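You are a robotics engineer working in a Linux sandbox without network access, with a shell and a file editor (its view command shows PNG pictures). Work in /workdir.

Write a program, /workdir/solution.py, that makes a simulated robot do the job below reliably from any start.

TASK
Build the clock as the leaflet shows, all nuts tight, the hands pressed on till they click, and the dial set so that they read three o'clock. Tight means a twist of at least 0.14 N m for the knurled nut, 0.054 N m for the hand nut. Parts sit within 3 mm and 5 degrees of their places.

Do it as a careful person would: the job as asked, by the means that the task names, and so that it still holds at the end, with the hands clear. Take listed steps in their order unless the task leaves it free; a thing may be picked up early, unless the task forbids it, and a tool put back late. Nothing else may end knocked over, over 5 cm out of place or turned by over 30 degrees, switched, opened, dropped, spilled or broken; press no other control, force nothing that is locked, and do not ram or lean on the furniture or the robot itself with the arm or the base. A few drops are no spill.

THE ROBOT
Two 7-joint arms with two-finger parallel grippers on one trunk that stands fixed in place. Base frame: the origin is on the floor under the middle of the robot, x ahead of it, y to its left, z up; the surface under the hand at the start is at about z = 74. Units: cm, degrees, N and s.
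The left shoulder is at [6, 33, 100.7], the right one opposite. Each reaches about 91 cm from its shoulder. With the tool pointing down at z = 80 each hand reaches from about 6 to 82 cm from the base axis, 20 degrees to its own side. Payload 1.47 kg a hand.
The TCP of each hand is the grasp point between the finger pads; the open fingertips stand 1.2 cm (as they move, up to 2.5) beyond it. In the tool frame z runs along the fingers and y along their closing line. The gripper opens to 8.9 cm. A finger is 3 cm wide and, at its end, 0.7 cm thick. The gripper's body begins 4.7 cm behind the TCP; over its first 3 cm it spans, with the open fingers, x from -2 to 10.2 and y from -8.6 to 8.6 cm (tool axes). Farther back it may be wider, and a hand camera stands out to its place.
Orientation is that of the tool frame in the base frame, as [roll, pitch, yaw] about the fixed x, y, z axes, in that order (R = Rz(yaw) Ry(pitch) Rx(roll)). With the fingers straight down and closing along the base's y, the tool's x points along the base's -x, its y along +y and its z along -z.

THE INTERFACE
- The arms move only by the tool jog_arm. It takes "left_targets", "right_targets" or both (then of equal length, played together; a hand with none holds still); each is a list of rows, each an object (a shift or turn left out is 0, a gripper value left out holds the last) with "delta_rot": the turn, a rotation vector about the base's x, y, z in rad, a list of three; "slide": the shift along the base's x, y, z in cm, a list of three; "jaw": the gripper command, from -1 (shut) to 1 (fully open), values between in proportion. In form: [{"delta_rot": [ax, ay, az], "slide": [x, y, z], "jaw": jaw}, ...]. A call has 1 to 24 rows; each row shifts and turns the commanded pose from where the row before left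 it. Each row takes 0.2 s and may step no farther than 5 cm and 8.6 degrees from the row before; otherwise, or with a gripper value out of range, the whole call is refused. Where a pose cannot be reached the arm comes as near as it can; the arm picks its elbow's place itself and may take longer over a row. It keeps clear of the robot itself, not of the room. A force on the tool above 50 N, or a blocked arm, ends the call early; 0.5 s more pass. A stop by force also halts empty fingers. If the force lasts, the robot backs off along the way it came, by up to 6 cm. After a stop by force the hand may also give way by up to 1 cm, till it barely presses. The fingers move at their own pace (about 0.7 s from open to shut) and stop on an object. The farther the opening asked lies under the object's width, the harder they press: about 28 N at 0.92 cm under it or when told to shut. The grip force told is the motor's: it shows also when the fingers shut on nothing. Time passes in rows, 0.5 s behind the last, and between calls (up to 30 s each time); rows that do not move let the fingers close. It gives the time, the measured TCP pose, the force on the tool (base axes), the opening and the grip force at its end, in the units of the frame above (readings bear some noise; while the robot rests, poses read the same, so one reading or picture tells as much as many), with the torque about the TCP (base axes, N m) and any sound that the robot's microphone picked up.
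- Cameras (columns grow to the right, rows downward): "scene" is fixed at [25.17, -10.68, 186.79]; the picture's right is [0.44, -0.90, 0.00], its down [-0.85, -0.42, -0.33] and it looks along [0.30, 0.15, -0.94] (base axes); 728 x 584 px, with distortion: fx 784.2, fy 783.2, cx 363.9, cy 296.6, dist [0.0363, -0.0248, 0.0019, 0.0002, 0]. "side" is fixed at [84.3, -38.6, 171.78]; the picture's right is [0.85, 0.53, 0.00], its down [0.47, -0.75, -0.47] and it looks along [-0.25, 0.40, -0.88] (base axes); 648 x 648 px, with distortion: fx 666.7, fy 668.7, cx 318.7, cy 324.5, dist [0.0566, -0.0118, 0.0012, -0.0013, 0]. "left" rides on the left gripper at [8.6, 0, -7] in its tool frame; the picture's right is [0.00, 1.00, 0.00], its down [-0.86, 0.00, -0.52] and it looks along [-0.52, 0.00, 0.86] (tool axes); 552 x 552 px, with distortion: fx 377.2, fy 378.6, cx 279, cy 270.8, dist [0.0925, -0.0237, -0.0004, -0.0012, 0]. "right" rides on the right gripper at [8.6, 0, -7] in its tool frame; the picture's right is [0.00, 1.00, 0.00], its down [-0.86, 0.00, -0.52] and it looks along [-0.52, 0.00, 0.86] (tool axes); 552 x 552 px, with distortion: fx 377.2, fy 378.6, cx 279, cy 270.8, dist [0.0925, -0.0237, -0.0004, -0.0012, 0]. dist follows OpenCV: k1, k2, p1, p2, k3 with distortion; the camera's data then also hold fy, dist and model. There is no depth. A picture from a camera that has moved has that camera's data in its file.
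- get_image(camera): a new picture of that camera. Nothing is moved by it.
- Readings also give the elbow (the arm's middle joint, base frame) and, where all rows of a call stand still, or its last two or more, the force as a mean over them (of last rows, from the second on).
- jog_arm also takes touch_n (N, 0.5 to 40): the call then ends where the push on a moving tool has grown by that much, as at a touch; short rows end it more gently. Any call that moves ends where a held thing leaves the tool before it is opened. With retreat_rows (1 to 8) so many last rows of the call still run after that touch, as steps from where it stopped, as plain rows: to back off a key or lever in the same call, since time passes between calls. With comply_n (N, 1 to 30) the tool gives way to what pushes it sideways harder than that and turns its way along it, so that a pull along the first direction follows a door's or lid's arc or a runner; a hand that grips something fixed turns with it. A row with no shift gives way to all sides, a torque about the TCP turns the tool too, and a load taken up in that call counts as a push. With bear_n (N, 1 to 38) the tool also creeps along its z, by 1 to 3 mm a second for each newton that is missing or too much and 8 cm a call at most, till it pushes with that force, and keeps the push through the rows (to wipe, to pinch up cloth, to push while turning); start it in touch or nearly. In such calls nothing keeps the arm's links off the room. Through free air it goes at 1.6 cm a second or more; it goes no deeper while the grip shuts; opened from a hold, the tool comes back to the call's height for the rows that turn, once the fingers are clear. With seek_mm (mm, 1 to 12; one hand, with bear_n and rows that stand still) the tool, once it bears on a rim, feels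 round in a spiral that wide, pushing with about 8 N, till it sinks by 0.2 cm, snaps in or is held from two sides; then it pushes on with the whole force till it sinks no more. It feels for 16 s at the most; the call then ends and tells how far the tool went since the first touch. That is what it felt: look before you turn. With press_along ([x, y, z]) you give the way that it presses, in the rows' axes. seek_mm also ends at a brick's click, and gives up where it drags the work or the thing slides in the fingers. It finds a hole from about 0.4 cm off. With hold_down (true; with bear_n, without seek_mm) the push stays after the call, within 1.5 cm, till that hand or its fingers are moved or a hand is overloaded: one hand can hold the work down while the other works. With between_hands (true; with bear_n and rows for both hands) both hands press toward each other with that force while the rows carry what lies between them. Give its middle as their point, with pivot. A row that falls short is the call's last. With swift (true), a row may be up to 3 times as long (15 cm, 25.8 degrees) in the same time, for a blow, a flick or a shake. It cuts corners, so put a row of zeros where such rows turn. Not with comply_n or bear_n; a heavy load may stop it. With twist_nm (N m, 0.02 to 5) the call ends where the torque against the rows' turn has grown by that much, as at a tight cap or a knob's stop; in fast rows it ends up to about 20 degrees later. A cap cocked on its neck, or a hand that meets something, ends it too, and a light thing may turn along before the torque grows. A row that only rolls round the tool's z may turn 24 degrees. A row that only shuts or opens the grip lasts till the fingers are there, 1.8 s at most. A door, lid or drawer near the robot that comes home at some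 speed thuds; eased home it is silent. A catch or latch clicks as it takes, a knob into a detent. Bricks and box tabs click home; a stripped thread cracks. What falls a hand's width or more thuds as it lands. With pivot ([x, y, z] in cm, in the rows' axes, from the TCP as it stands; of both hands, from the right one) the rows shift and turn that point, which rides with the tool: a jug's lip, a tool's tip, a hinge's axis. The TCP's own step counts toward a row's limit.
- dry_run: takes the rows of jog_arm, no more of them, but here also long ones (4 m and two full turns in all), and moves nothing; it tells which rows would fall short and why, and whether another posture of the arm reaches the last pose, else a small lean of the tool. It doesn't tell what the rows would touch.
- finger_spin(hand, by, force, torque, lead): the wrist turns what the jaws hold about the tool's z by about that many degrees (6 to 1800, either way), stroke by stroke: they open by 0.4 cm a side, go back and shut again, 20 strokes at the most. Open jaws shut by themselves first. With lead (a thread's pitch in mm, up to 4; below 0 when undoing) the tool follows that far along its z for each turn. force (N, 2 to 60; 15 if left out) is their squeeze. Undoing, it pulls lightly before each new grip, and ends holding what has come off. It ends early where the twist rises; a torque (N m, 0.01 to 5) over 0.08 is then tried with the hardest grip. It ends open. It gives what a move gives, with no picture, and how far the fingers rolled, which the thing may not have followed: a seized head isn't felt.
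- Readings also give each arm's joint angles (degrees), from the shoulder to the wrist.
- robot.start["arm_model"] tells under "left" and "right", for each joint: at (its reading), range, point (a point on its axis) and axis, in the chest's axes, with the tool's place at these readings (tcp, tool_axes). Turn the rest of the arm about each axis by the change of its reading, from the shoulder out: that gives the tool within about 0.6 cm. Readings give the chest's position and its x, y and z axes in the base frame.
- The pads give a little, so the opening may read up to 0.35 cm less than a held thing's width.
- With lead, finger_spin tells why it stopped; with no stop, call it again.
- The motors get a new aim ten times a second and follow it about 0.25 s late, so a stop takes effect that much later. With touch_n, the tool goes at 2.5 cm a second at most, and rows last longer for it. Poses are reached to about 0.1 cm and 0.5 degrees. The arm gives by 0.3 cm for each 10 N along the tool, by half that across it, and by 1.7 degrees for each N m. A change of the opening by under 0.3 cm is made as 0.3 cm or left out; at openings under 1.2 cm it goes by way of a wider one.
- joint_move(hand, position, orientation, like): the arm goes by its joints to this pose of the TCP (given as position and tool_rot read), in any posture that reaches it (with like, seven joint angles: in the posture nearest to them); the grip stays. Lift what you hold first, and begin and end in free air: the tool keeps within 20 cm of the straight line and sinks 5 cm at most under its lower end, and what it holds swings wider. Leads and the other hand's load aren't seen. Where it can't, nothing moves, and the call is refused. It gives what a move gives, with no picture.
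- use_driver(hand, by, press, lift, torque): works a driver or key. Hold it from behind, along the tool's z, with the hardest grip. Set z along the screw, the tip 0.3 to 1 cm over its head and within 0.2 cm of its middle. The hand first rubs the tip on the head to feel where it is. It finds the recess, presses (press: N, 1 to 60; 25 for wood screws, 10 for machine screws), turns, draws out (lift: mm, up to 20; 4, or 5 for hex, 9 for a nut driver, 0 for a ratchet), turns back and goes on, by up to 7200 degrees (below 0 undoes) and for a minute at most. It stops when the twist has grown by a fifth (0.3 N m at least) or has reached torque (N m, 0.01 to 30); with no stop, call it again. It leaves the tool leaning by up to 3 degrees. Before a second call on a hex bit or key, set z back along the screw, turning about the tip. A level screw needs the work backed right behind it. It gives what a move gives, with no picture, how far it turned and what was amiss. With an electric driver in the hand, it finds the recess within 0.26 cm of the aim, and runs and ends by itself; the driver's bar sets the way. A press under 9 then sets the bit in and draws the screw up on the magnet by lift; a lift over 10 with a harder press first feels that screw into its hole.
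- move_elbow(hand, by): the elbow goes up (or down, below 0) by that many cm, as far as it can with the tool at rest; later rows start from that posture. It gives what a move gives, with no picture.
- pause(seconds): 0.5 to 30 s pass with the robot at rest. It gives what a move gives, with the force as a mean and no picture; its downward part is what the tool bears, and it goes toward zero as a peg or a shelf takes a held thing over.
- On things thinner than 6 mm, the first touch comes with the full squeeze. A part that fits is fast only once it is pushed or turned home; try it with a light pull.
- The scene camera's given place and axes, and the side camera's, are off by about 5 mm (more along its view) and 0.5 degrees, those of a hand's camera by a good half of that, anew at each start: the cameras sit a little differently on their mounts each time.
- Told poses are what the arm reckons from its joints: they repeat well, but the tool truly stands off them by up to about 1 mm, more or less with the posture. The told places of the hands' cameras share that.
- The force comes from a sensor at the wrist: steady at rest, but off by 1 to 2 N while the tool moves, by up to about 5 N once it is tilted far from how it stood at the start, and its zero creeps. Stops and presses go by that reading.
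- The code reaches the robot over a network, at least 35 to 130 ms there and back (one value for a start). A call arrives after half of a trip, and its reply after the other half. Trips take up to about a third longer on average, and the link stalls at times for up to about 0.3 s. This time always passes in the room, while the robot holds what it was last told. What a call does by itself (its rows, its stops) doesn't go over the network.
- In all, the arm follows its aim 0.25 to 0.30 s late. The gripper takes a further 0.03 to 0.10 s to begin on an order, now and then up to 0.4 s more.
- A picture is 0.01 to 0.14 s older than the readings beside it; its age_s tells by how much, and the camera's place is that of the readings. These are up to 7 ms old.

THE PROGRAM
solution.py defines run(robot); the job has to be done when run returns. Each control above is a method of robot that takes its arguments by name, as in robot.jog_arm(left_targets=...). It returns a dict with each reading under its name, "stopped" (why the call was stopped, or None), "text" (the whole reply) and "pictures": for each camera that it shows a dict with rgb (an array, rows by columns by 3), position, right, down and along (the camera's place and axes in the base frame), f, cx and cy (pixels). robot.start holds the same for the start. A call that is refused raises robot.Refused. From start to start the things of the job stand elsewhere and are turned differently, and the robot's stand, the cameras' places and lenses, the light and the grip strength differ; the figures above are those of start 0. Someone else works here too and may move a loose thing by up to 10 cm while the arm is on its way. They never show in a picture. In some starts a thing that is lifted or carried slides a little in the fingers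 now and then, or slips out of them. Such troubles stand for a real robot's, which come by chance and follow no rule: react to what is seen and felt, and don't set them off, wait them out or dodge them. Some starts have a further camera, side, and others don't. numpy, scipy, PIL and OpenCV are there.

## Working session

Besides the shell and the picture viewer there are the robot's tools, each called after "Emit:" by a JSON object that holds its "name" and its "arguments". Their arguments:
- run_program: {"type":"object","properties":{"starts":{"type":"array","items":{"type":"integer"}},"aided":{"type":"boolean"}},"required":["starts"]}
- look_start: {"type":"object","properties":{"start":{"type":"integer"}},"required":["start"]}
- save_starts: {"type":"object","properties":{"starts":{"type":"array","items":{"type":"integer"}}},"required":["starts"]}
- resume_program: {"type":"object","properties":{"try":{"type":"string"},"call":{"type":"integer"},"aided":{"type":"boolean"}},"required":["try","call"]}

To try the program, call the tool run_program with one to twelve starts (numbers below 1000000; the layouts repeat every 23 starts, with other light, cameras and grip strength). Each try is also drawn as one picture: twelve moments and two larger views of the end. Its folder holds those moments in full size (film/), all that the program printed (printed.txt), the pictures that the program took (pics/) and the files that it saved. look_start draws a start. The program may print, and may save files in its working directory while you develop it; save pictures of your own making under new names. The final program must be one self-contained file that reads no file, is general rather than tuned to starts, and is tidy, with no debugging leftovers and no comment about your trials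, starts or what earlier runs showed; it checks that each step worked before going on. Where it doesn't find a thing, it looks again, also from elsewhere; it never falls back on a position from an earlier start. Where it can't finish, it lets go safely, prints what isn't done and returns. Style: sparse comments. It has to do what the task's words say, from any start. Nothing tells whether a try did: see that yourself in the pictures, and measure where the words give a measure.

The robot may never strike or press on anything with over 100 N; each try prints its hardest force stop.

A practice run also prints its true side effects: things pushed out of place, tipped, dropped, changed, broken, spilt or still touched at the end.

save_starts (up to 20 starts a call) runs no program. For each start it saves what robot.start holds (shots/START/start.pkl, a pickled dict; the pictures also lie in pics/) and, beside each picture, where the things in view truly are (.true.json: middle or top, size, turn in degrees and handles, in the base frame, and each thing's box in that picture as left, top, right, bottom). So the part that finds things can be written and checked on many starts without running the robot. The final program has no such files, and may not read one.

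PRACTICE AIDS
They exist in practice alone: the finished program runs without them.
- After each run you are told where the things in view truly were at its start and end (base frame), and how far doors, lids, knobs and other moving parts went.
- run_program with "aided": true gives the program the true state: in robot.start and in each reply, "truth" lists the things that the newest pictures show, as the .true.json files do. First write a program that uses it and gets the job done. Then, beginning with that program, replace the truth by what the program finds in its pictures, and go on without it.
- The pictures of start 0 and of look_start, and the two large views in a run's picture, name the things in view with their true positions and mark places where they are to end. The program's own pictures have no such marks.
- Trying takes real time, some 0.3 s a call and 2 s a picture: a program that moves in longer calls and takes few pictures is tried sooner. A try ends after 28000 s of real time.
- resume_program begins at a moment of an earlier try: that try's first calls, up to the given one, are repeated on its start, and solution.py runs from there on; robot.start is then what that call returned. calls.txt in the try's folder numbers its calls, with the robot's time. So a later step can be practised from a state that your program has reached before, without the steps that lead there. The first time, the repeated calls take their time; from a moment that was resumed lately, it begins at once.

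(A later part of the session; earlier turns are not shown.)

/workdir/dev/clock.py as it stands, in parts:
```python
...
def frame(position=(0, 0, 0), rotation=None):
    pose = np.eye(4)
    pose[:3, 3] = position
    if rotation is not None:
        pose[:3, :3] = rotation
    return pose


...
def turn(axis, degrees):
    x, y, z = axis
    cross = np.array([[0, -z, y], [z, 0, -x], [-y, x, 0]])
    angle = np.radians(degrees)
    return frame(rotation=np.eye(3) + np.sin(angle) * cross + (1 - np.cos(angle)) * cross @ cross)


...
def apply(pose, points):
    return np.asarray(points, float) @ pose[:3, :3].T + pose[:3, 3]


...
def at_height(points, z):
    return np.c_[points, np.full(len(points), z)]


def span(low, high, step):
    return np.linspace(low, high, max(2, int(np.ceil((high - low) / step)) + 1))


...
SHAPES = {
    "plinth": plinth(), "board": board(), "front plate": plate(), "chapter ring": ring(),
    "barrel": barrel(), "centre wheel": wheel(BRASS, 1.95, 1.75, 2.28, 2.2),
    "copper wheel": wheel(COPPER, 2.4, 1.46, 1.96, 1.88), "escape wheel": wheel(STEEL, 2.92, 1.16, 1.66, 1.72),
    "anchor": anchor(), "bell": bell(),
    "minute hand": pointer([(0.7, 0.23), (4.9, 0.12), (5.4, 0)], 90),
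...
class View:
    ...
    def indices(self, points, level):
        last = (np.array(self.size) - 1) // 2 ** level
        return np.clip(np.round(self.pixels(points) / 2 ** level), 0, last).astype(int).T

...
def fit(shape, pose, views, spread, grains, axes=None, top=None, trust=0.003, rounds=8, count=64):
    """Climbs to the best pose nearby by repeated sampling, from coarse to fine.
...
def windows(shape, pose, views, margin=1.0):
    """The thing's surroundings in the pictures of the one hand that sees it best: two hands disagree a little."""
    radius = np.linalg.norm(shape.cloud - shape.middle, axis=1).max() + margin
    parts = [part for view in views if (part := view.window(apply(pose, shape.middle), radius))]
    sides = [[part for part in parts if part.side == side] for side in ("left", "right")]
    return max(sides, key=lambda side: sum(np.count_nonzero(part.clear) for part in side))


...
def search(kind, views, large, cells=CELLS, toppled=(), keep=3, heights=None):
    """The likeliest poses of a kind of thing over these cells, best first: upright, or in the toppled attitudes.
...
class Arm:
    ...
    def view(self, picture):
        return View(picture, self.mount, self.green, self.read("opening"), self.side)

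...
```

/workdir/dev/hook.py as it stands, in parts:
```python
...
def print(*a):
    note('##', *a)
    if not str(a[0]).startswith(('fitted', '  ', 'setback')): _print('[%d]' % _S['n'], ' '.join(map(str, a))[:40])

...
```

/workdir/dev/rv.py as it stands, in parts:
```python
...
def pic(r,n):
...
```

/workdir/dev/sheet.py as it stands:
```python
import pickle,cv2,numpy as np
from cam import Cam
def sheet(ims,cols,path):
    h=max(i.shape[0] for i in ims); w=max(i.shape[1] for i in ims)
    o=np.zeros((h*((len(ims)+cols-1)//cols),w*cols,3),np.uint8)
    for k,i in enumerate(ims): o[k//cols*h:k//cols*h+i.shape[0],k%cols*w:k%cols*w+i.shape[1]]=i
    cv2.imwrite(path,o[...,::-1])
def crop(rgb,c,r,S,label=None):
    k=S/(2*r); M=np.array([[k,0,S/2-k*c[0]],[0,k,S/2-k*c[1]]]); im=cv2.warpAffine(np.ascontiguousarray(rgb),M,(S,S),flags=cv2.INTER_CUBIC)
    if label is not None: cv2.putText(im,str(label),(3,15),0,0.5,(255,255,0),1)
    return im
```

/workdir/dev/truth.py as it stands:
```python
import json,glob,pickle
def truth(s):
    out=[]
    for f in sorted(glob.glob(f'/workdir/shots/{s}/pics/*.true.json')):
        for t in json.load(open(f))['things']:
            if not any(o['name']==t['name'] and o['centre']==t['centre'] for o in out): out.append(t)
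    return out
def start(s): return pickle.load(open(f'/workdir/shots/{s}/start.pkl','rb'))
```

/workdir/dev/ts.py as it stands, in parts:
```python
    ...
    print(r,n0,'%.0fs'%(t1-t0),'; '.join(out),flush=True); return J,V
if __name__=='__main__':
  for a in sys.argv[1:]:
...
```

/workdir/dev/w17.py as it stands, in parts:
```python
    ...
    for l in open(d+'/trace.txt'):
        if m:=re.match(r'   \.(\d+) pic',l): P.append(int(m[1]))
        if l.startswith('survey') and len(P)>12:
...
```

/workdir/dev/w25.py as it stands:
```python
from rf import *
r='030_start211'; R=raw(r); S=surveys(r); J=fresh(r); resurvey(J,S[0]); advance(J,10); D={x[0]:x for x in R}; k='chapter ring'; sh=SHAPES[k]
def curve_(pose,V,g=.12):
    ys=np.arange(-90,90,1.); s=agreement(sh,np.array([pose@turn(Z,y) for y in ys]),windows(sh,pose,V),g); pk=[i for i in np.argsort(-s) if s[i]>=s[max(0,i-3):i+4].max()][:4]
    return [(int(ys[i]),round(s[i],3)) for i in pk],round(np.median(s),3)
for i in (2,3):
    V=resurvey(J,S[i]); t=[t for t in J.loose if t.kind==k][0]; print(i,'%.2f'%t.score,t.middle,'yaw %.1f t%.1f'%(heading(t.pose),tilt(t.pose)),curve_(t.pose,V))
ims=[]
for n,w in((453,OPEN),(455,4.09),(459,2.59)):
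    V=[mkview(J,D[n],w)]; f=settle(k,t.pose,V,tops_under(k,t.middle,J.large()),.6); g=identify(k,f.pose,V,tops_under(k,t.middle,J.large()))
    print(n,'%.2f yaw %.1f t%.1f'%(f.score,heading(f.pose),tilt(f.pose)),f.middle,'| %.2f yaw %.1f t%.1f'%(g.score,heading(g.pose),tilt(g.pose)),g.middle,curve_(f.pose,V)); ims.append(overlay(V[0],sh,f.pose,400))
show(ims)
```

```bash
cd /workdir/dev; cat hook.py; cat rv.py; ls ../runs | tail -40 | tr '\n' ' '
```

```text
# ================================================================ development hook
import pickle, time, traceback, json, os, resource
CFG = json.load(open('/workdir/dev/cfg.json'))
np.set_printoptions(precision=2, suppress=True, linewidth=200)
_NAME = {'clock plinth': 'plinth', 'wheel board': 'board', 'spring barrel': 'barrel', 'clock anchor': 'anchor', 'clock bell': 'bell'}
_T = open('trace.txt', 'w', buffering=1)
TRIES = CFG.get('skip') or TRIES
_S = dict(n=0, t=0, truth=[], pics=0, depth=0, all=[])
_print = print
def note(*a): _print(*a, file=_T)
def print(*a):
    note('##', *a)
    if not str(a[0]).startswith(('fitted', '  ', 'setback')): _print('[%d]' % _S['n'], ' '.join(map(str, a))[:40])

class Proxy:
    def __init__(s, robot, start): s.r, s.start, s.Refused = robot, start, robot.Refused
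    def __getattr__(s, name):
        def call(**k):
            try: r = getattr(s.r, name)(**k)
            except s.Refused as e:
                note('   .refused', name, e); raise
            _S['n'] += 1; _S['t'] = r.get('t', _S['t'])
            if name == 'get_image':
                _S['pics'] += 1; _S['truth'] = [t for t in r.get('truth') or [] if 'centre' in t]; _S['all'] += _S['truth']
                p = r['pictures'][k['camera']]; p['n'] = _S['n']
                pickle.dump((dict(p, rgb=cv2.imencode('.png', p['rgb'])[1]), _S['truth'], {q: v for q, v in r.items() if q not in ('pictures', 'truth', 'text')}), open('p%04d.pkl' % _S['n'], 'wb'))
                note('   .%d pic %s' % (_S['n'], k['camera']))
                return r
            h = k.get('hand') or ('left' if 'left_targets' in k else 'right')
            rows = k.get(h + '_targets', [])
            o = {q: (np.round(v, 1).tolist() if isinstance(v, list) else v) for q, v in k.items() if q not in ('hand', h + '_targets', 'orientation', 'position', 'like', 'press_along')}
            note('   .%d %.0fs %s %s%d %s p%s F%s w%.2f J%s %s %s' % (_S['n'], _S['t'], name[:5], h[0], len(rows), o or '', np.array(r[h + '_position']), np.array(r[h + '_force']).round(1), r[h + '_opening'],
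                 np.array(r[h + '_joint angles']).round().astype(int).tolist(), 'STOP ' + r['stopped'] if r['stopped'] else '', 'HEARD ' + str(r['heard']) if r.get('heard') else ''))
            if name == 'finger_spin' or 'seek_mm' in k: note('    ', {q: v for q, v in r.items() if q not in ('text', 'pictures', 'truth', 't', 'stopped') and not q.startswith(('left', 'right', 'chest'))})
            return r
        return call

def versus(kind, pose, pool=None):
    sh = SHAPES[kind]; c = (sh.cloud.min(0) + sh.cloud.max(0)) / 2; p = apply(pose, c)
    C = [t for t in (pool or _S['truth']) if _NAME.get(t['name'], t['name']) == kind]
    o = '%s at %s y%.0f t%.0f' % (kind, pose[:3, 3], heading(pose), tilt(pose))
    if not C: return o
    t = min(C[::-1], key=lambda t: np.linalg.norm(p - t['centre']))
    return o + ' | err %s y%.1f true tilt %s foot %s' % (p - t['centre'], wrap(heading(pose) - t['yaw'], sh.period) if sh.period else 0, t['tilt'], t['foot_top_z'][0])

def after(cls, name, report):
    old = getattr(cls, name)
    def new(self, *a, **k):
        t0 = time.process_time(); out = old(self, *a, **k)
        note('%s(%.1fs):' % (name, time.process_time() - t0), report(self, out, *a, **k)); return out
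    setattr(cls, name, new)

exec(open('/workdir/dev/reports.py').read())

def snapshot(job):
    robots = [a.robot for a in job.arms]
    for a in job.arms: a.robot = None; a.reply = {k: v for k, v in a.reply.items() if k not in ('pictures',)}
    pickle.dump({k: ([dict(a.__dict__, held=None) for a in v] if k == 'arms' else plain(v)) for k, v in job.__dict__.items()}, open('state%d.pkl' % _S['n'], 'wb'))
    for a, r in zip(job.arms, robots): a.robot = r
def plain(v):
    if isinstance(v, list): return [plain(x) for x in v]
    if isinstance(v, (Thing, Step, Ground)): return ('@', type(v).__name__, {k: plain(x) for k, x in v.__dict__.items()})
    return v
def unplain(v):
    if isinstance(v, list): return [unplain(x) for x in v]
    if isinstance(v, tuple) and v and isinstance(v[0], str) and v[0] == '@':
        o = object.__new__(globals()[v[1]]); o.__dict__.update({k: unplain(x) for k, x in v[2].items()}); return o
    return v
_place = Job.place
def place(self, step):
    note('\n=== %s (call %d, %.0fs, cpu %.0f)' % (step.kind, _S['n'], _S['t'], time.process_time())); snapshot(self)
    _S['left'] = len(self.todo)
    if len(STEPS) - len(self.todo) >= CFG.get('until', 99): raise KeyboardInterrupt
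    return _place(self, step)
Job.place = place

def upgrade(j):
    if j.ground is not None and j.ground.bare.ndim==1:
        j.ground.bare=np.pad(j.ground.bare.reshape(74,-1),((0,0),(10,7)))
    if getattr(j,'was_bare',None) is None or not j.was_bare.any():
        j.was_bare=j.ground.bare.copy() if j.ground is not None else as_map(np.zeros(len(CELLS),bool))
    table=CELLS[morph(j.was_bare,cv2.MORPH_OPEN,3).ravel()] if j.was_bare.any() else CELLS
    for a in j.arms: a.edges=np.array([table.min(0),table.max(0)])
    return j
def run(robot):
    try:
        if 'arm_model' in robot.start and not CFG.get('state'): job = Job(Proxy(robot, robot.start))
        else:
            st = pickle.load(open('/workdir/runs/' + CFG['state'], 'rb')); job = object.__new__(Job); px = Proxy(robot, robot.start)
            _S['n'] = int(CFG['state'].split('state')[1][:-4])
            job.__dict__.update({k: unplain(v) for k, v in st.items()}); job.arms = [object.__new__(Arm) for _ in range(2)]
            job.todo = STEPS[-len(job.todo):]; job.brought = False
            for a, d in zip(job.arms, st['arms']): a.__dict__.update(d); a.robot = px
            upgrade(job)
        job.build()
        while CFG.get('skip') and job.todo and job.todo[0].kind != 'front plate':
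            print('SKIP', job.todo.pop(0).kind); job.brought = False
            if job.todo: job.build()
    except KeyboardInterrupt: pass
    except Exception:
        note(traceback.format_exc()); _print(traceback.format_exc()[-700:])
    _print('calls %d pics %d sim %.0fs cpu %.0fs mem %dMB' % (_S['n'], _S['pics'], _S['t'], time.process_time(), resource.getrusage(0).ru_maxrss / 1024))
# helpers for looking into a run's folder
from clock import *
import pickle,glob,sys,time,json,os
from sheet import sheet,crop
np.set_printoptions(precision=2,suppress=True,linewidth=170)
NAME={'clock plinth':'plinth','wheel board':'board','spring barrel':'barrel','clock anchor':'anchor','clock bell':'bell'}
def rundir(r): return glob.glob(f'/workdir/runs/{r}')[0] if '_' in str(r) else sorted(glob.glob(f'/workdir/runs/*_start{r}'))[-1]
_st={}
def state(r,n=None):
    d=rundir(r); fs=sorted(glob.glob(d+'/state*.pkl'),key=lambda f:int(f.split('state')[-1][:-4]))
    f=[x for x in fs if n is None or int(x.split('state')[-1][:-4])<=n]; f=f[-1] if f else fs[0]
    if f not in _st: _st[f]=pickle.load(open(f,'rb'))
    return _st[f]
def pic(r,n):
    d=rundir(r); p,T,rep=pickle.load(open(d+'/p%04d.pkl'%n,'rb')); p['rgb']=cv2.imdecode(p['rgb'],1)
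    import re; w={'l':OPEN,'r':OPEN}
    for l in open(d+'/trace.txt'):
        if m:=re.match(r'   \.\d+ \d+s \S+ ([lr])\d+ .* w([\d.]+) J',l): w[m[1]]=float(m[2])
        if l.startswith('   .%d pic'%n): side=l.split()[-1]; break
    a=state(r)['arms'][side=='right']
    for t in T: t['kind']=NAME.get(t['name'],t['name'])
    v=View(p,a['mount'],a['green'],w[side[0]],side); v.T=T; v.rep=rep
    return v
def true_pose(v,kind,near=None):
    C=[t for t in v.T if t['kind']==kind]
    if not C: return None
    t=min(C,key=lambda t:0 if near is None else np.linalg.norm(np.subtract(t['centre'],near)))
    sh=SHAPES[kind]; c=(sh.cloud.min(0)+sh.cloud.max(0))/2
    return frame(t['centre'])@turn(Z,t['yaw'])@frame(-c)
def overlay(v,shape,pose,size=300,label=None,r=None):
    E=shape.edges; o=(apply(inverse(pose),[v.pose[:3,3]]),pose[None,2,:3]); k=(shape.showing(E[:,:3].T,E[:,6:9].T,*o)^shape.showing(E[:,:3].T,E[:,9:12].T,*o))[0]
    u=v.pixels(apply(pose,E[k,:3])); c=(u.max(0)+u.min(0))/2; r=r or np.ptp(u,axis=0).max()*.65+4
    im=crop(v.rgb,c,r,size,label)
    for q in (u-c)*size/2/r+size/2: cv2.circle(im,tuple(np.round(q*16).astype(int)),16,(255,0,255),-1,cv2.LINE_AA,4)
    return im
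def show(ims,cols=None): sheet(ims,cols or min(len(ims),3),'/workdir/view/a.png')
def pics(r): return sorted(int(f[-8:-4]) for f in glob.glob(rundir(r)+'/p[0-9]*.pkl'))
def survey_views(r): return [pic(r,n) for n in pics(r)[:12]]
def all_truth(V):
    out=[]
    for v in V:
        for t in v.T:
            if not any(o['name']==t['name'] and np.linalg.norm(np.subtract(o['centre'],t['centre']))<.5 for o in out): out.append(t)
    return out
KINDS=[s.kind for s in STEPS]
import truth as TR
def unplain(v):
    if isinstance(v,list): return [unplain(x) for x in v]
    if isinstance(v,tuple) and v and isinstance(v[0],str) and v[0]=='@':
        o=object.__new__(globals()[v[1]]); o.__dict__.update({k:unplain(x) for k,x in v[2].items()}); return o
    return v
def upgrade(j):
    if j.ground is not None and j.ground.bare.ndim==1:
        j.ground.bare=np.pad(j.ground.bare.reshape(74,-1),((0,0),(10,7)))
    if getattr(j,'was_bare',None) is None or not j.was_bare.any():
        j.was_bare=j.ground.bare.copy() if j.ground is not None else as_map(np.zeros(len(CELLS),bool))
    table=CELLS[morph(j.was_bare,cv2.MORPH_OPEN,3).ravel()] if j.was_bare.any() else CELLS
    for a in j.arms: a.edges=np.array([table.min(0),table.max(0)])
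    return j
def job(r,n=None):
    st=state(r,n); j=object.__new__(Job); j.__dict__.update({k:unplain(v) for k,v in st.items()}); j.arms=[object.__new__(Arm) for _ in range(2)]
    j.todo=STEPS[-len(j.todo):]
    for a,d in zip(j.arms,st['arms']): a.__dict__.update(d)
    return upgrade(j)
def topmap(j,k=6):
    im=np.zeros((len(CELL_XS)*k,len(CELL_YS)*k,3),np.uint8); im[...,1]=cv2.resize(j.ground.bare.reshape(len(CELL_XS),-1).astype(np.uint8)*70,None,fx=k,fy=k,interpolation=0)
    def put(c,col):
        for p in c: cv2.circle(im,(int((p[1]-CELL_YS[0]+.5)*k),int((p[0]-CELL_XS[0]+.5)*k)),1,col(p),-1)
    put(np.vstack([j.ground.low,j.ground.bulky]),lambda p:(255,int(min(255,(p[2]-74)*12)),0))
    for t in [j.plinth]+j.loose: put(t.cloud(),lambda p:(90,140,255))
    return np.ascontiguousarray(im[::-1,::-1])
026_start124 026_start128 026_start132 026_start136 027_start138 027_start141 027_start143 027_start147 027_start154 027_start158 028_start162 028_start163 028_start165 028_start167 028_start168 028_start172 028_start174 028_start175 028_start176 028_start178 028_start182 028_start183 029_start185 029_start187 029_start188 029_start189 029_start191 029_start195 029_start197 029_start198 029_start199 029_start201 029_start202 029_start205 030_start206 030_start207 030_start208 030_start209 030_start210 030_start211 
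```

```bash
cd /workdir/dev; cat src/c_vision.py; grep -n "def chapter_ring\|def ring" -A22 src/b_shapes.py
```

```text
# ---------------------------------------------------------------- pictures

# Each material's run of (log R/G, log B/G), counted from the colour of the table's green top.
CHROMA = {GREEN: [(-0.1, -0.05), (0.07, 0.07)], STEEL: [(0.17, 0.28), (0.3, 0.06)],
          WOOD: [(0.35, -0.02), (0.45, -0.12)], BRASS: [(0.38, -0.38), (0.5, -0.58), (0.8, -0.9)],
          MAHOGANY: [(0.4, 0.16), (0.66, -0.06)], COPPER: [(0.6, -0.2), (0.9, -0.38)],
          BLUE: [(-0.02, 0.48), (-0.15, 0.95)]}
CAMERA = frame((8.63, 0, -7.01)) @ turn(Y, -31.13) @ turn(Z, 90)


def colour_table():
    cells = grid(np.arange(256), np.arange(256)) / 80 - 1.6
    runs = [np.vstack([np.linspace(a, b, 12) for a, b in zip(run, run[1:])]) for run in CHROMA.values()]
    gaps = np.stack([np.min([np.sum((cells - c) ** 2, 1) for c in run], 0) for run in runs], -1)
    likeness = np.exp(-(gaps - gaps.min(1, keepdims=True)) / (2 * 0.085 ** 2))
    return (255 * likeness / likeness.sum(1, keepdims=True)).astype(np.uint8).reshape(256, 256, -1)


COLOURS = colour_table()


def table_colour(pictures):
    logs = np.log(np.vstack([p["rgb"][:330:5, ::5].reshape(-1, 3) for p in pictures]) + 8.0)
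    chroma = logs[:, ::2] - logs[:, 1:2]
    green = chroma[(chroma[:, 0] < -0.03) & (chroma[:, 1] < 0)]
    return np.median(green, 0) if len(green) else np.zeros(2)


def slopes(image):
    image = cv2.GaussianBlur(image, (0, 0), 0.7)
    return cv2.Sobel(image, cv2.CV_32F, 1, 0) / 8, cv2.Sobel(image, cv2.CV_32F, 0, 1) / 8


def packed(*layers):
    return np.clip(np.dstack(layers) * 127 + 128.5, 1, 255).astype(np.uint8)


def told_camera(picture):
    left, _, right = np.linalg.svd(np.array([picture[k] for k in ("right", "down", "along")], float).T)
    return frame(picture["position"], left @ right)


class View:
    """An undistorted hand camera picture with its material and edge maps at several scales."""

    def __init__(self, picture, mount, green, opening, side=None):
        self.lens = np.array([[picture["f"], 0, picture["cx"]],
                              [0, picture.get("fy", picture["f"]), picture["cy"]], [0, 0, 1]], float)
        self.size = picture["rgb"].shape[1::-1]
        where = cv2.initUndistortRectifyMap(self.lens, np.array(picture.get("dist", np.zeros(5)), float),
                                            None, self.lens, self.size, cv2.CV_32FC1)
        self.rgb = cv2.remap(np.ascontiguousarray(picture["rgb"]), *where, cv2.INTER_CUBIC,
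                             borderMode=cv2.BORDER_REPLICATE)
        self.tool = told_camera(picture) @ inverse(CAMERA)
        self.pose = self.tool @ mount
        self.matrix = self.lens @ inverse(self.pose)[:3]
        self.green, self.side, self.levels = green, side, {}
        self.clear = np.zeros(self.rgb.shape[:2], np.uint8)
        self.clear[3:-3, 3:-3] = 255
        self.clear[(np.min(where, 0) < 2) | (where[0] > self.size[0] - 3) | (where[1] > self.size[1] - 3)] = 0
        if opening is not None:
            self.clear = self.without(apply(self.tool, corners_of(np.vstack([finger_boxes(opening), PALM_BOX])))).clear

    def pixels(self, points):
        image = np.asarray(points) @ self.matrix[:, :3].T + self.matrix[:, 3]
        return image[..., :2] / np.maximum(image[..., 2:], 0.5)

    def without(self, clouds):
        """The same picture with the outlines of these clouds left out."""
        hidden = np.zeros_like(self.clear)
        for cloud in clouds:
            cv2.fillConvexPoly(hidden, cv2.convexHull(np.clip(self.pixels(cloud), -3000, 3000).astype(np.int32)), 255)
        part = copy(self)
        part.clear, part.levels = self.clear & ~cv2.dilate(hidden, np.ones((5, 5), np.uint8)), {}
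        return part

    def window(self, point, radius):
        """The part of the picture round a point, or None if that is out of sight."""
        outline = self.pixels(point + spokes(12) @ self.pose[:3, :3].T * radius)
        low = np.clip(outline.min(0) - 12, 0, self.size).astype(int)
        high = np.clip(outline.max(0) + 12, 0, self.size).astype(int)
        if (high - low).min() < 32:
            return None
        part = copy(self)
        part.rgb, part.clear = (image[low[1]:high[1], low[0]:high[0]] for image in (self.rgb, self.clear))
        part.matrix = self.matrix - np.outer([*low, 0], self.matrix[2])
        part.size, part.levels = tuple(high - low), {}
        return part

    def scale_at(self, point):
        return self.lens[0, 0] / np.linalg.norm(self.pose[:3, 3] - point)

    def level_for(self, point, grain):
        return int(np.clip(round(np.log2(grain * self.scale_at(point))), 0, 4))

    def materials(self, level):
        logs = np.log(cv2.GaussianBlur(self.rgb.astype(np.float32), (0, 0), 0.6) + 8)
        cell = np.clip((logs[..., ::2] - logs[..., 1:2] - self.green + 1.6) * 80 + 0.5, 0, 255).astype(np.uint8)
        shares = COLOURS[cell[..., 0], cell[..., 1]]
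        glare = np.clip((self.rgb[..., 1] - 205.0) * 10, 0, 255).astype(np.uint8)
        for metal in (STEEL, BRASS, COPPER):
            shares[..., metal] = np.maximum(shares[..., metal], glare)
        for _ in range(level):
            shares = cv2.pyrDown(shares)
        return shares

    def maps(self, level):
        """Edge directions with the clear mask, and the stacked slopes of all materials."""
        if level not in self.levels:
            image, clear = self.rgb.astype(np.float32), self.clear
            for _ in range(level):
                image, clear = cv2.pyrDown(image), cv2.pyrDown(clear)
            dx, dy = slopes(np.sqrt(image + 4))
            xx, yy, xy = (dx * dx).sum(2), (dy * dy).sum(2), (dx * dy).sum(2)
            energy = 0.5 * (xx + yy) + cv2.GaussianBlur(xx + yy, (0, 0), 2.0) + 0.12
            edges = packed((xx - yy) / energy, 2 * xy / energy, (clear > 160) * 1.0)
            shares = self.materials(level)
            layers = [packed(*slopes(shares[..., i] * np.float32(3.2 / 255))) for i in range(DARK)]
            dx, dy = slopes(np.log(image.max(2) + 8) * -4.5)
            length = np.maximum(1, 0.6 + 0.4 * np.hypot(dx, dy) * 1.6)
            self.levels[level] = edges, np.vstack(layers + [packed(dx / length, dy / length)]), shares
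        return self.levels[level]

    def indices(self, points, level):
        last = (np.array(self.size) - 1) // 2 ** level
        return np.clip(np.round(self.pixels(points) / 2 ** level), 0, last).astype(int).T

    def shares_at(self, points, level):
        """The materials that show at these points, and whether each point is in sight."""
        edges, _, shares = self.maps(level)
        u, v = self.indices(points, level)
        return shares[v, u] / 255, edges[v, u, 2] > 128

    def colours_at(self, points):
        u, v = self.indices(points, 0)
        return self.rgb[v, u][self.clear[v, u] > 0]


def agreement(shape, poses, views, grain, rough=False):
    """How well the shape's edges lie on like edges of the pictures: about 0 to 1 for each pose."""
    samples = shape.few_edges if rough else shape.edges
    points, faces, others = samples[:, :3].T, samples[:, 6:9].T, samples[:, 9:12].T
    middles = poses[:, :3, :3] @ shape.middle + poses[:, :3, 3]
    total, weight = np.zeros((2, len(poses)))
    for view in views:
        half = np.array(view.size) / 2
        seen = np.flatnonzero((np.abs(view.pixels(middles) - half) < half + 25 * shape.radius - 20).all(1))
        if not len(seen):
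            continue
        level = view.level_for(middles[seen].mean(0), grain)
        edges, atlas, _ = view.maps(level)
        for part in np.array_split(seen, len(seen) * len(samples) // 60000 + 1):
            eyes = np.einsum("ni,nij->nj", view.pose[:3, 3] - poses[part, :3, 3], poses[part, :3, :3])
            eyes, ups = eyes.astype(np.float32), poses[part, 2, :3].astype(np.float32)
            front = shape.showing(points, faces, eyes, ups)
            shows = front ^ shape.showing(points, others, eyes, ups)
            used = shows.any(0)
            if not used.any():
                continue
            rows, front, shows = samples[used].T, front[:, used], shows[:, used]
            camera = (view.matrix @ poses[part]).astype(np.float32)
            image, along = camera[:, :, :3] @ rows[:3] + camera[:, :, 3:], camera[:, :, :3] @ rows[3:6]
            depth = np.maximum(image[:, 2], 0.5)
            u, v = image[:, 0] / depth, image[:, 1] / depth
            du, dv = along[:, 0] - u * along[:, 2], along[:, 1] - v * along[:, 2]
            length = np.hypot(du, dv) + 1e-3
            du, dv, u, v = du / length, dv / length, u / 2 ** level, v / 2 ** level
            edge = cv2.remap(edges, u, v, cv2.INTER_LINEAR, borderValue=(128, 128, 128)) - np.float32(128)
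            slope = cv2.remap(atlas, u, v + rows[12] * len(edges), cv2.INTER_LINEAR) - np.float32(128)
            across = edge[..., 0] * (dv * dv - du * du) - edge[..., 1] * 2 * du * dv
            inward = (slope[..., 0] * dv - slope[..., 1] * du) * np.where(front, np.float32(1), np.float32(-1))
            count = shows * (edge[..., 2] > 100) * rows[13] * np.minimum(1, length / view.lens[0, 0])
            total[part] += (count * (inward + rows[14] * (across - inward))).sum(1) / 127
            weight[part] += count.sum(1)
    return total / (weight + 0.25)


def fit(shape, pose, views, spread, grains, axes=None, top=None, trust=0.003, rounds=8, count=64):
    """Climbs to the best pose nearby by repeated sampling, from coarse to fine.

    spread tells how far the pose may be off along and about the axes (cm, degrees); 0 holds
    that freedom. With top, the shape's lowest point stays at that height.
    """
    axes = frame(apply(pose, shape.middle)) if axes is None else axes
    spread = np.array(spread, float)
    free = np.flatnonzero(spread)

    def poses_for(draws):
        steps = np.zeros((len(draws), 6))
        steps[:, free] = draws * spread[free]
        moves = np.tile(np.eye(4), (len(steps), 1, 1))
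        moves[:, :3, :3] = Rotation.from_rotvec(np.radians(steps[:, 3:])).as_matrix()
        moves[:, :3, 3] = steps[:, :3]
        poses = axes @ moves @ (inverse(axes) @ pose)
        if top is not None:
            poses[:, 2, 3] = top - (poses[:, 2, :3] @ shape.hull.T).min(1)
        return poses

    rng = np.random.default_rng(0)
    mean, cover = np.zeros(len(free)), np.eye(len(free))
    unit = np.repeat([1, 57 / max(shape.radius, 1.0)], 3)[free] / spread[free]
    for grain in grains:
        cover = cover + np.diag(np.minimum(0.5, 0.7 * grain * unit) ** 2)
        for _ in range(rounds):
            draws = mean + rng.standard_normal((count, len(free))) @ np.linalg.cholesky(cover).T
            draws[0] = mean
            scores = agreement(shape, poses_for(draws), views, grain) - trust * (draws ** 2).sum(1)
            best = draws[np.argsort(-scores)[:count // 7]]
            cover = 0.3 * cover + 0.7 * (best - mean).T @ (best - mean) / len(best) + 1e-8 * np.eye(len(free))
            mean = best.mean(0)
    poses = poses_for(mean[None])
    return poses[0], float(agreement(shape, poses, views, grains[-1])[0])


def slide_between(shape, in_hand, before, after, farthest):
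    """How far a held part has sunk in the fingers between two pictures, and how alike it looks in them."""
    samples, pose = shape.edges[shape.edges[:, 8] >= 0], before.tool @ in_hand
    outlook = apply(inverse(pose), [before.pose[:3, 3]]), pose[None, 2, :3]
    front, back = (shape.showing(samples[:, :3].T, samples[:, i:i + 3].T, *outlook)[0] for i in (6, 9))
    samples = samples[front ^ back]
    points, weights = apply(in_hand, samples[:, :3]), np.where(samples[:, 12] == DARK, 3, 1) * samples[:, 13]
    around = grid(np.arange(-3, 4), np.arange(-3, 4))

    def pattern(view, sunk):
        where = view.pixels(apply(view.tool, points) - sunk * Z)[:, None] + around
        edges = cv2.remap(view.maps(0)[0], where.astype(np.float32), None, cv2.INTER_LINEAR) / 127 - 1.008
        return edges[..., :2] * (edges[..., 2:] > 0.8) * np.sqrt(weights)[:, None, None]

    reference, slides = pattern(before, 0), np.arange(-0.4, farthest, 0.025)
    likeness = [np.sum(reference * now) / np.sqrt(np.sum(reference ** 2) * np.sum(now ** 2) + 1e-6)
                for now in (pattern(after, sunk) for sunk in slides)]
    return float(slides[np.argmax(likeness)]), float(max(likeness))


def camera_mount(pictures, green):
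    """Where the camera truly sits on its hand, from the outline of the open fingers."""
    blend = dict(pictures[0], rgb=np.mean([p["rgb"] for p in pictures], 0).astype(np.uint8))
    view = View(blend, CAMERA, green, None)
    shape, axes = open_fingers(), view.tool @ CAMERA
    tool = fit(shape, view.tool, [view], (0.3, 0.3, 0.6, 0, 0, 0), (0.5, 0.25, 0.12), axes, rounds=9, count=128)[0]
    axes = tool @ frame(rotation=CAMERA[:3, :3])
    tool, score = fit(shape, tool, [view], (0.1, 0.1, 0.1, 0.3, 0.3, 0.4), (0.06, 0.03), axes,
                      trust=0.001, rounds=20, count=128)
    return inverse(tool) @ view.pose, score


232:def ring():
233-    shape = Shape(STEEL, (0, 0, 0.3), 5.85, period=360, grain=0.4)
234-    shape.rim(5.82, 0.3, STEEL, 1.5, count=48)
235-    shape.rim(3.58, 0.3, STEEL, 1.0, inner=True, count=32)
236-    for peg in PEGS:
237-        shape.rim(0.24, 0.3, DARK, 0.35, at=peg, count=8)
238-    shape.tube(5.85, 0, 0.3, inner=3.6)
239-    return shape
240-
241-
242-def posts():
243-    """What stands on the plinth; its outline alone does not tell one end from the other."""
244-    shape = Shape(BRASS, (0, 0, 2.45), 14.2, period=360, grain=0.7)
245-    for at, shoulder in ((PILLARS[0], 6.8), (PILLARS[1], 6.8), (BELL_PILLAR, 6.1)):
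246-        shape.rim(0.7, shoulder, BRASS, 0.2, at, count=10)
247-        shape.wall(0.54, (3.8, 4.6, 5.4), BRASS, 0.15, at)
248-        shape.wall(0.29, (shoulder + 0.7, shoulder + 1.2), STEEL, 0.15, at)
249-        shape.tube(0.7, 2.5, shoulder, at)
250-        shape.tube(0.3, shoulder, shoulder + 1.6, at)
251-    for at in PINS.values():
252-        shape.tube(0.24, 2.5, 11.5 if at == CENTRE_PIN else 6.6, at)
253-    return shape
254-
```

```bash
cd /workdir/dev; OMP_NUM_THREADS=1 python w25.py
```

```text
2 0.72 [ 66.82 -22.47  75.04] yaw -103.8 t7.3 ([(0, np.float64(0.718)), (-18, np.float64(0.635)), (-11, np.float64(0.614)), (17, np.float64(0.604))], np.float64(0.54))
3 0.79 [ 66.83 -22.49  75.07] yaw -104.0 t7.6 ([(0, np.float64(0.794)), (-18, np.float64(0.676)), (17, np.float64(0.667)), (47, np.float64(0.656))], np.float64(0.598))
453 0.79 yaw -103.9 t8.2 [ 66.89 -22.44  75.13] | 0.79 yaw -103.9 t8.1 [ 66.89 -22.44  75.13] ([(0, np.float64(0.805)), (-18, np.float64(0.684)), (17, np.float64(0.672)), (46, np.float64(0.664))], np.float64(0.611))
455 0.75 yaw -104.0 t8.3 [ 66.83 -22.41  75.14] | 0.75 yaw -103.9 t8.3 [ 66.83 -22.41  75.14] ([(0, np.float64(0.738)), (47, np.float64(0.69)), (33, np.float64(0.639)), (56, np.float64(0.638))], np.float64(0.581))
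459 0.56 yaw -95.7 t8.7 [ 66.28 -21.85  75.18] | 0.64 yaw -112.2 t8.7 [ 66.29 -21.86  75.18] ([(2, np.float64(0.573)), (-17, np.float64(0.573)), (10, np.float64(0.571)), (-35, np.float64(0.54))], np.float64(0.444))
```

View /workdir/view/a.png

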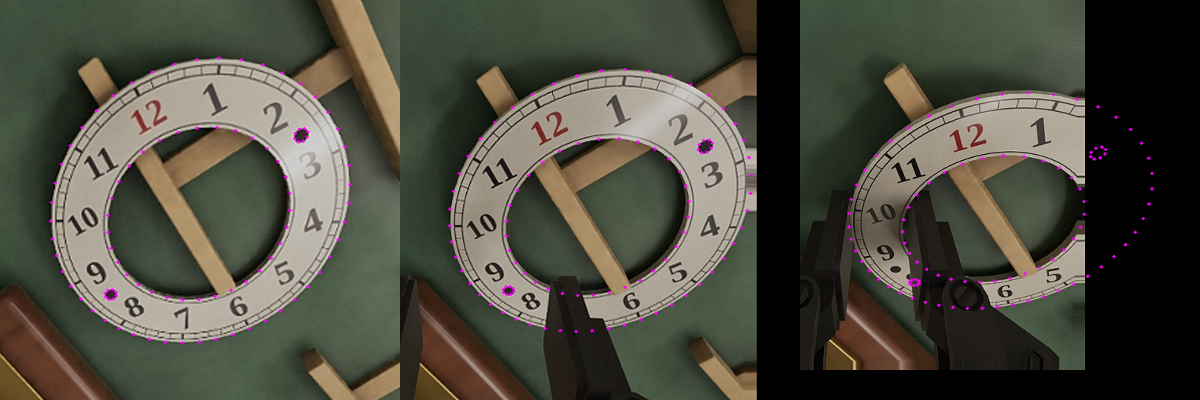

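```bash
cd /workdir/dev; cat reports.py | head -40; grep -n "gauge" ../runs/029_start187/trace.txt | head -20; sed -n 1,85p src/a_base.py
```

```text
after(Job, 'survey', lambda j, o, v: ''.join('\n   s%.2f ' % t.score + versus(t.kind, t.pose, _S['all']) for t in [j.plinth] + j.loose))
after(Job, 'track_plinth', lambda j, o, *a: 's%.2f ' % j.plinth.score + versus('plinth', j.plinth.pose))
after(Job, 'track', lambda j, o, t, views, first: '%s s%.2f ' % (o, t.score) + versus(t.kind, t.pose))
after(Job, 'gauge', lambda j, o, arm, view, *a: 's%.2f inhand %s lean %.1f ' % (arm.held.score, arm.held.pose[:3, 3], 180 - tilt(arm.held.pose)) + versus(arm.held.kind, view.tool @ arm.held.pose))
after(Job, 'plan_pick', lambda j, o, t, step, *a: o and 'cost %.1f %s direct %s w%.1f+%.1f pitch %.0f lean %.0f' % (o.cost, o.arm.side, o.direct, o.grip.width, o.grip.slack, o.load().pitch, 180 - tilt(o.tool)))
after(Job, 'inspect', lambda j, o, view, step, yaw, h: 'None' if o is None else 's%.2f dz %.2f yaw %.1f ' % (o.score, o.pose[2, 3] - h, heading(o.pose)) + versus(o.kind, j.plinth.pose @ o.pose))
after(Job, 'lower', lambda j, o, arm, step: '%s dz %.2f off %s' % (o, j.height(arm) - step.rest, (arm.pose @ arm.held.pose - j.goal(step, 0))[:2, 3]))
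after(Job, 'search_clock', lambda j, o, step: o and 's%.2f ' % o.score + versus(o.kind, o.pose))
after(Job, 'feel_for', lambda j, o, step: bool(o))
after(Job, 'press', lambda j, o, *a: o)
after(Job, 'is_fast', lambda j, o, *a: o)
after(Job, 'recheck', lambda j, view, arm: 'slid %.2f ' % apart(arm.held.pose, arm.held.gauged) + versus(arm.held.kind, view.tool @ arm.held.pose))
_low = low_path
def low_path(*a):
    p = _low(*a)
    if p is None: note('low_path: None')
    return p
if CFG.get('nospin'):
    def _screw(self, arm, step, hold): pass
    Job.screw = _screw
if CFG.get('drop'):
    _follow = Arm.follow; _D = dict(rng=None, last=None)
    def follow(self, path):
        if _D['rng'] is None: _D['rng'] = np.random.default_rng(int(abs(path[0][0, 3]) * 1e4) + CFG.get('seed', 0))
        rng = _D['rng']; key = (self.held.kind, _S.get('left'))
        if key != _D['last'] and len(path) > 6 and (not CFG.get('kinds') or self.held.kind in CFG['kinds']):
            _D['last'] = key
            if rng.random() < CFG['drop']:
                k = min(len(path) - 3, rng.integers(*CFG.get('rows', (4, 13))))
                rows = [jog_row(b[:3, 3] - a[:3, 3], rotation_between(a, b)) for a, b in zip([self.pose, *path[1:k + 2]], path[1:k + 3])]
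                rows[k - 1]['jaw'] = jaw(self.held.grip.width + 0.8)
                kind, self.held = self.held.kind, None
                self.jog(rows)
                raise Setback(f'TEST drop of the {kind}')
        return _follow(self, path)
    Arm.follow = follow
60:gauge(0.0s): s0.56 inhand [-0.52 -0.01  5.39] lean 10.0 barrel at [72.49 42.72 74.02] y-0 t0 | err [-0.11  0.01  0.02] y0.0 true tilt 0 foot 74.0
98:gauge(0.0s): s0.63 inhand [-0.51 -0.02  5.39] lean 10.0 centre wheel at [73.63  2.88 74.02] y-0 t0 | err [-0.08 -0.02  0.02] y0.0 true tilt 0 foot 74.0
300:gauge(0.0s): s0.56 inhand [-0.56 -0.01  5.84] lean 10.0 escape wheel at [79.93 36.7  74.04] y-0 t0 | err [-0.15 -0.    0.04] y0.0 true tilt 1 foot 74.0
341:gauge(0.0s): s0.53 inhand [-0.04  0.01  5.61] lean 0.0 anchor at [63.28 32.58 75.04] y101 t0 | err [-0.07 -0.04  0.04] y1.0 true tilt 1 foot 75.0
390:gauge(0.1s): s0.52 inhand [-0.06 -0.01  3.1 ] lean 1.2 front plate at [ 70.26 -38.21  74.98] y172 t7 | err [ 0.1  -0.    0.13] y-0.3 true tilt 7 foot 74.0
425:gauge(0.0s): s0.73 inhand [-0.1  -0.02  2.72] lean 0.0 knurled nut at [ 45.85 -33.06  74.02] y0 t0 | err [0.15 0.13 0.02] y0.0 true tilt 0 foot 74.0
469:gauge(0.0s): s0.68 inhand [ 0.02 -0.01  2.72] lean 0.0 knurled nut at [74.57 17.91 74.04] y0 t0 | err [-0.13  0.01  0.04] y0.0 true tilt 0 foot 74.0
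511:gauge(0.1s): s0.59 inhand [-0.01 -0.    2.37] lean 0.0 bell at [45.39 19.86 74.02] y0 t0 | err [-0.11 -0.04  0.02] y0.0 true tilt 0 foot 74.0
612:gauge(0.0s): s0.66 inhand [-0.01 -0.01  2.72] lean 0.0 knurled nut at [ 67.04 -36.1   74.08] y-0 t0 | err [0.14 0.21 0.08] y0.0 true tilt 0 foot 74.0
634:gauge(0.0s): s0.74 inhand [-0.1   0.01  2.72] lean 0.0 knurled nut at [44.78 11.87 73.97] y0 t0 | err [-0.12 -0.03 -0.03] y0.0 true tilt 0 foot 74.0
679:gauge(0.1s): s0.61 inhand [-0.03 -4.55  2.06] lean 0.0 chapter ring at [ 69.29 -26.96  75.51] y-84 t1 | err [0.09 0.14 0.06] y0.3 true tilt 0 foot 75.4
720:gauge(0.0s): s0.75 inhand [-0.07  0.01  2.82] lean 0.0 hour hand at [72.19 28.85 73.99] y-16 t0 | err [-0.12  0.02 -0.  ] y0.0 true tilt 0 foot 74.0
769:gauge(0.1s): s0.54 inhand [-0.57 -0.01  3.  ] lean 10.0 minute hand at [80.64 23.88 74.07] y88 t0 | err [-0.1  -0.03  0.05] y0.2 true tilt 0 foot 74.0
794:gauge(0.1s): s0.81 inhand [-0.06 -0.    2.82] lean 0.0 minute hand at [ 45.03 -11.96  74.02] y106 t0 | err [0.07 0.01 0.02] y0.7 true tilt 0 foot 74.0
841:gauge(0.0s): s0.77 inhand [-0.05 -0.01  2.72] lean 0.0 hand nut at [45.32  1.49 74.06] y0 t0 | err [-0.08 -0.01  0.  ] y0.0 true tilt 0 foot 74.0
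"""Builds the clock kit: finds each part with the hand cameras, fits it, and checks it.

Units are cm, degrees and N. Poses are 4x4 matrices; a part's origin is the middle of its foot.
"""
from copy import copy
from dataclasses import dataclass, replace
from functools import cached_property
from itertools import islice

import cv2
import numpy as np
from scipy.optimize import linear_sum_assignment
from scipy.spatial import ConvexHull, cKDTree
from scipy.spatial.transform import Rotation

TABLE = 74.0
X, Y, Z = np.eye(3)


# ---------------------------------------------------------------- poses

def frame(position=(0, 0, 0), rotation=None):
    pose = np.eye(4)
    pose[:3, 3] = position
    if rotation is not None:
        pose[:3, :3] = rotation
    return pose


def shift(x=0.0, y=0.0, z=0.0):
    return frame((x, y, z))


def turn(axis, degrees):
    x, y, z = axis
    cross = np.array([[0, -z, y], [z, 0, -x], [-y, x, 0]])
    angle = np.radians(degrees)
    return frame(rotation=np.eye(3) + np.sin(angle) * cross + (1 - np.cos(angle)) * cross @ cross)


def inverse(pose):
    return frame(-pose[:3, 3] @ pose[:3, :3], pose[:3, :3].T)


def apply(pose, points):
    return np.asarray(points, float) @ pose[:3, :3].T + pose[:3, 3]


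def heading(pose):
    return np.degrees(np.arctan2(pose[1, 0] - pose[0, 1], pose[0, 0] + pose[1, 1]))


def tilt(pose):
    return np.degrees(np.arccos(np.clip(pose[2, 2], -1, 1)))


def wrap(degrees, period=360):
    return (degrees + period / 2) % period - period / 2


def apart(a, b):
    return float(np.linalg.norm(a[:3, 3] - b[:3, 3]))


def rotation_between(a, b):
    return Rotation.from_matrix(b[:3, :3] @ a[:3, :3].T).as_rotvec()


def aimed(yaw, pitch=0.0):
    """The tool pointing down with its camera toward yaw; pitch lifts the camera's side."""
    return turn(Z, yaw) @ turn(Y, -pitch) @ turn(X, 180)


def grid(xs, ys):
    return np.stack(np.meshgrid(xs, ys, indexing="ij"), -1).reshape(-1, 2)


def at_height(points, z):
    return np.c_[points, np.full(len(points), z)]


def span(low, high, step):
    return np.linspace(low, high, max(2, int(np.ceil((high - low) / step)) + 1))
```

```bash
cd /workdir/dev; cat > w28.py <<'E'
from rf import *
import re
def numeral_turn(pose, view):
    bearings = np.radians(np.arange(0, 360, 1.5))
    band = np.array([at_height(radius * np.c_[np.cos(bearings), np.sin(bearings)], 0.3) for radius in span(4.1, 4.9, 0.1)])
    u, v = view.indices(apply(pose, band.reshape(-1, 3)), 0)
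    shade, seen = np.log(view.rgb[v, u, 1] + 8.0).reshape(len(band), -1).mean(0), view.clear[v, u].reshape(len(band), -1).all(0)
    if seen.sum()<60: return np.nan,0,seen.sum()
    ink = (np.median(shade[seen]) - shade)[seen]
    ink = ink-ink.mean()
    c=np.sum(ink * np.exp(12j * bearings[seen]))
    return np.degrees(np.angle(c)) / 12, abs(c)/np.sqrt(np.sum(ink**2)*len(ink)), seen.sum()
if __name__=='__main__':
  for d in sorted(glob.glob('/workdir/runs/02[5-9]_start*')):
    r=os.path.basename(d); last=None
    if not os.path.exists(d+'/trace.txt'): continue
    for l in open(d+'/trace.txt'):
        if m:=re.match(r'   \.(\d+) pic',l): last=int(m[1])
        if l.startswith('gauge') and 'chapter ring' in l and os.path.exists(d+'/p%04d.pkl'%last):
            m=re.search(r'ring at \[(.*?)\] y(\S+) t(\d+)(?: \| err .* y(\S+) true)?',l)
            if int(m[3])>2 or m[4] is None: continue
            v=pic(r,last); p=frame([float(x) for x in m[1].split()])@turn(Z,float(m[2]))
            p,s=fit(SHAPES['chapter ring'],p,windows(SHAPES['chapter ring'],p,[v]),(.05,.05,0,1,1,1),(.1,.05))
            print(r,last,'err',m[4],[tuple(np.round(numeral_turn(p@turn(Z,a),v),2).tolist()) for a in (0,8,-10)])
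E
OMP_NUM_THREADS=1 python w28.py
```

```text
025_start100 572 err 1.4 [(-1.23, 0.4, 115.0), (-9.28, 0.39, 114.0), (8.72, 0.39, 114.0)]
025_start104 664 err -0.2 [(-0.86, 0.35, 117.0), (-9.0, 0.35, 116.0), (9.0, 0.35, 116.0)]
025_start92 791 err 0.5 [(-0.78, 0.38, 115.0), (-8.56, 0.38, 114.0), (9.44, 0.38, 114.0)]
026_start118 1608 err 0.5 [(-0.72, 0.34, 118.0), (-8.65, 0.33, 116.0), (9.35, 0.33, 116.0)]
026_start122 1144 err 0.5 [(-0.89, 0.35, 110.0), (-8.87, 0.33, 110.0), (9.13, 0.33, 110.0)]
026_start124 706 err -0.1 [(-0.56, 0.31, 111.0), (-8.56, 0.32, 111.0), (9.44, 0.32, 111.0)]
026_start128 1264 err 0.4 [(-1.18, 0.3, 115.0), (-9.11, 0.3, 114.0), (8.89, 0.3, 114.0)]
026_start132 1282 err 0.1 [(-1.27, 0.33, 121.0), (-9.19, 0.33, 121.0), (8.81, 0.33, 121.0)]
026_start136 777 err -0.6 [(0.14, 0.34, 127.0), (-8.12, 0.33, 126.0), (9.88, 0.33, 126.0)]
026_start136 818 err -0.3 [(-1.98, 0.32, 121.0), (-10.04, 0.32, 121.0), (7.96, 0.32, 121.0)]
027_start138 570 err -0.9 [(-0.84, 0.35, 114.0), (-8.77, 0.36, 114.0), (9.23, 0.36, 114.0)]
027_start138 725 err 0.0 [(-1.13, 0.27, 134.0), (-9.14, 0.28, 136.0), (8.86, 0.28, 136.0)]
027_start141 632 err 0.7 [(-0.1, 0.38, 124.0), (-8.17, 0.37, 123.0), (9.83, 0.37, 123.0)]
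027_start143 841 err -0.3 [(-0.67, 0.36, 114.0), (-8.48, 0.35, 112.0), (9.52, 0.35, 112.0)]
027_start147 672 err 1.1 [(-0.81, 0.3, 111.0), (-8.89, 0.29, 113.0), (9.11, 0.29, 113.0)]
027_start154 598 err 0.5 [(-0.97, 0.37, 120.0), (-8.7, 0.34, 119.0), (9.3, 0.34, 119.0)]
027_start158 591 err 0.8 [(-1.33, 0.36, 126.0), (-9.22, 0.37, 125.0), (8.78, 0.37, 125.0)]
028_start162 314 err -0.4 [(-0.07, 0.34, 113.0), (-8.01, 0.32, 112.0), (9.99, 0.32, 112.0)]
028_start163 318 err 0.4 [(-0.0, 0.21, 118.0), (-8.2, 0.22, 119.0), (9.8, 0.22, 119.0)]
028_start165 329 err -0.6 [(0.28, 0.29, 104.0), (-7.42, 0.3, 105.0), (10.58, 0.3, 105.0)]
028_start167 349 err -0.4 [(-0.36, 0.35, 112.0), (-8.25, 0.33, 111.0), (9.75, 0.33, 111.0)]
028_start168 632 err 0.2 [(-0.23, 0.3, 131.0), (-8.22, 0.29, 131.0), (9.78, 0.29, 131.0)]
028_start172 372 err -0.9 [(0.74, 0.32, 104.0), (-7.06, 0.32, 102.0), (10.94, 0.32, 102.0)]
028_start174 588 err 0.1 [(-0.72, 0.34, 114.0), (-8.88, 0.35, 114.0), (9.12, 0.35, 114.0)]
028_start175 478 err -0.0 [(-0.72, 0.38, 119.0), (-8.41, 0.35, 118.0), (9.59, 0.35, 118.0)]
028_start176 539 err 0.3 [(-0.49, 0.31, 124.0), (-8.74, 0.31, 123.0), (9.26, 0.31, 123.0)]
028_start178 342 err 0.5 [(-0.68, 0.33, 115.0), (-8.91, 0.32, 115.0), (9.09, 0.32, 115.0)]
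028_start178 440 err 0.9 [(-1.51, 0.28, 130.0), (-9.39, 0.27, 131.0), (8.61, 0.27, 131.0)]
028_start182 369 err 0.1 [(-0.58, 0.38, 115.0), (-8.82, 0.38, 113.0), (9.18, 0.38, 113.0)]
028_start183 555 err -0.6 [(-0.51, 0.39, 123.0), (-8.32, 0.38, 122.0), (9.68, 0.38, 122.0)]
029_start185 457 err 0.4 [(0.13, 0.33, 115.0), (-7.67, 0.31, 115.0), (10.33, 0.31, 115.0)]
029_start187 464 err 0.3 [(-0.48, 0.35, 122.0), (-8.68, 0.35, 123.0), (9.32, 0.35, 123.0)]
029_start188 339 err 0.2 [(-0.24, 0.22, 114.0), (-7.97, 0.21, 113.0), (10.03, 0.21, 113.0)]
029_start189 311 err -0.4 [(-0.35, 0.38, 116.0), (-8.31, 0.35, 115.0), (9.69, 0.35, 115.0)]
029_start191 388 err 0.7 [(-0.59, 0.3, 126.0), (-8.57, 0.29, 125.0), (9.43, 0.29, 125.0)]
029_start195 416 err 0.1 [(-0.18, 0.35, 111.0), (-8.47, 0.34, 112.0), (9.53, 0.34, 112.0)]
029_start197 364 err 0.9 [(-1.03, 0.25, 121.0), (-9.0, 0.25, 120.0), (9.0, 0.25, 120.0)]
029_start198 420 err -0.5 [(0.23, 0.37, 103.0), (-7.71, 0.37, 102.0), (10.29, 0.37, 102.0)]
029_start199 332 err 0.8 [(-0.89, 0.32, 121.0), (-8.98, 0.31, 122.0), (9.02, 0.31, 122.0)]
029_start201 319 err -0.4 [(0.08, 0.3, 127.0), (-8.12, 0.29, 127.0), (9.88, 0.29, 127.0)]
029_start202 361 err 0.7 [(-0.75, 0.31, 116.0), (-8.85, 0.3, 115.0), (9.15, 0.3, 115.0)]
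029_start205 370 err 0.5 [(-0.72, 0.35, 118.0), (-8.84, 0.34, 118.0), (9.16, 0.34, 118.0)]
```

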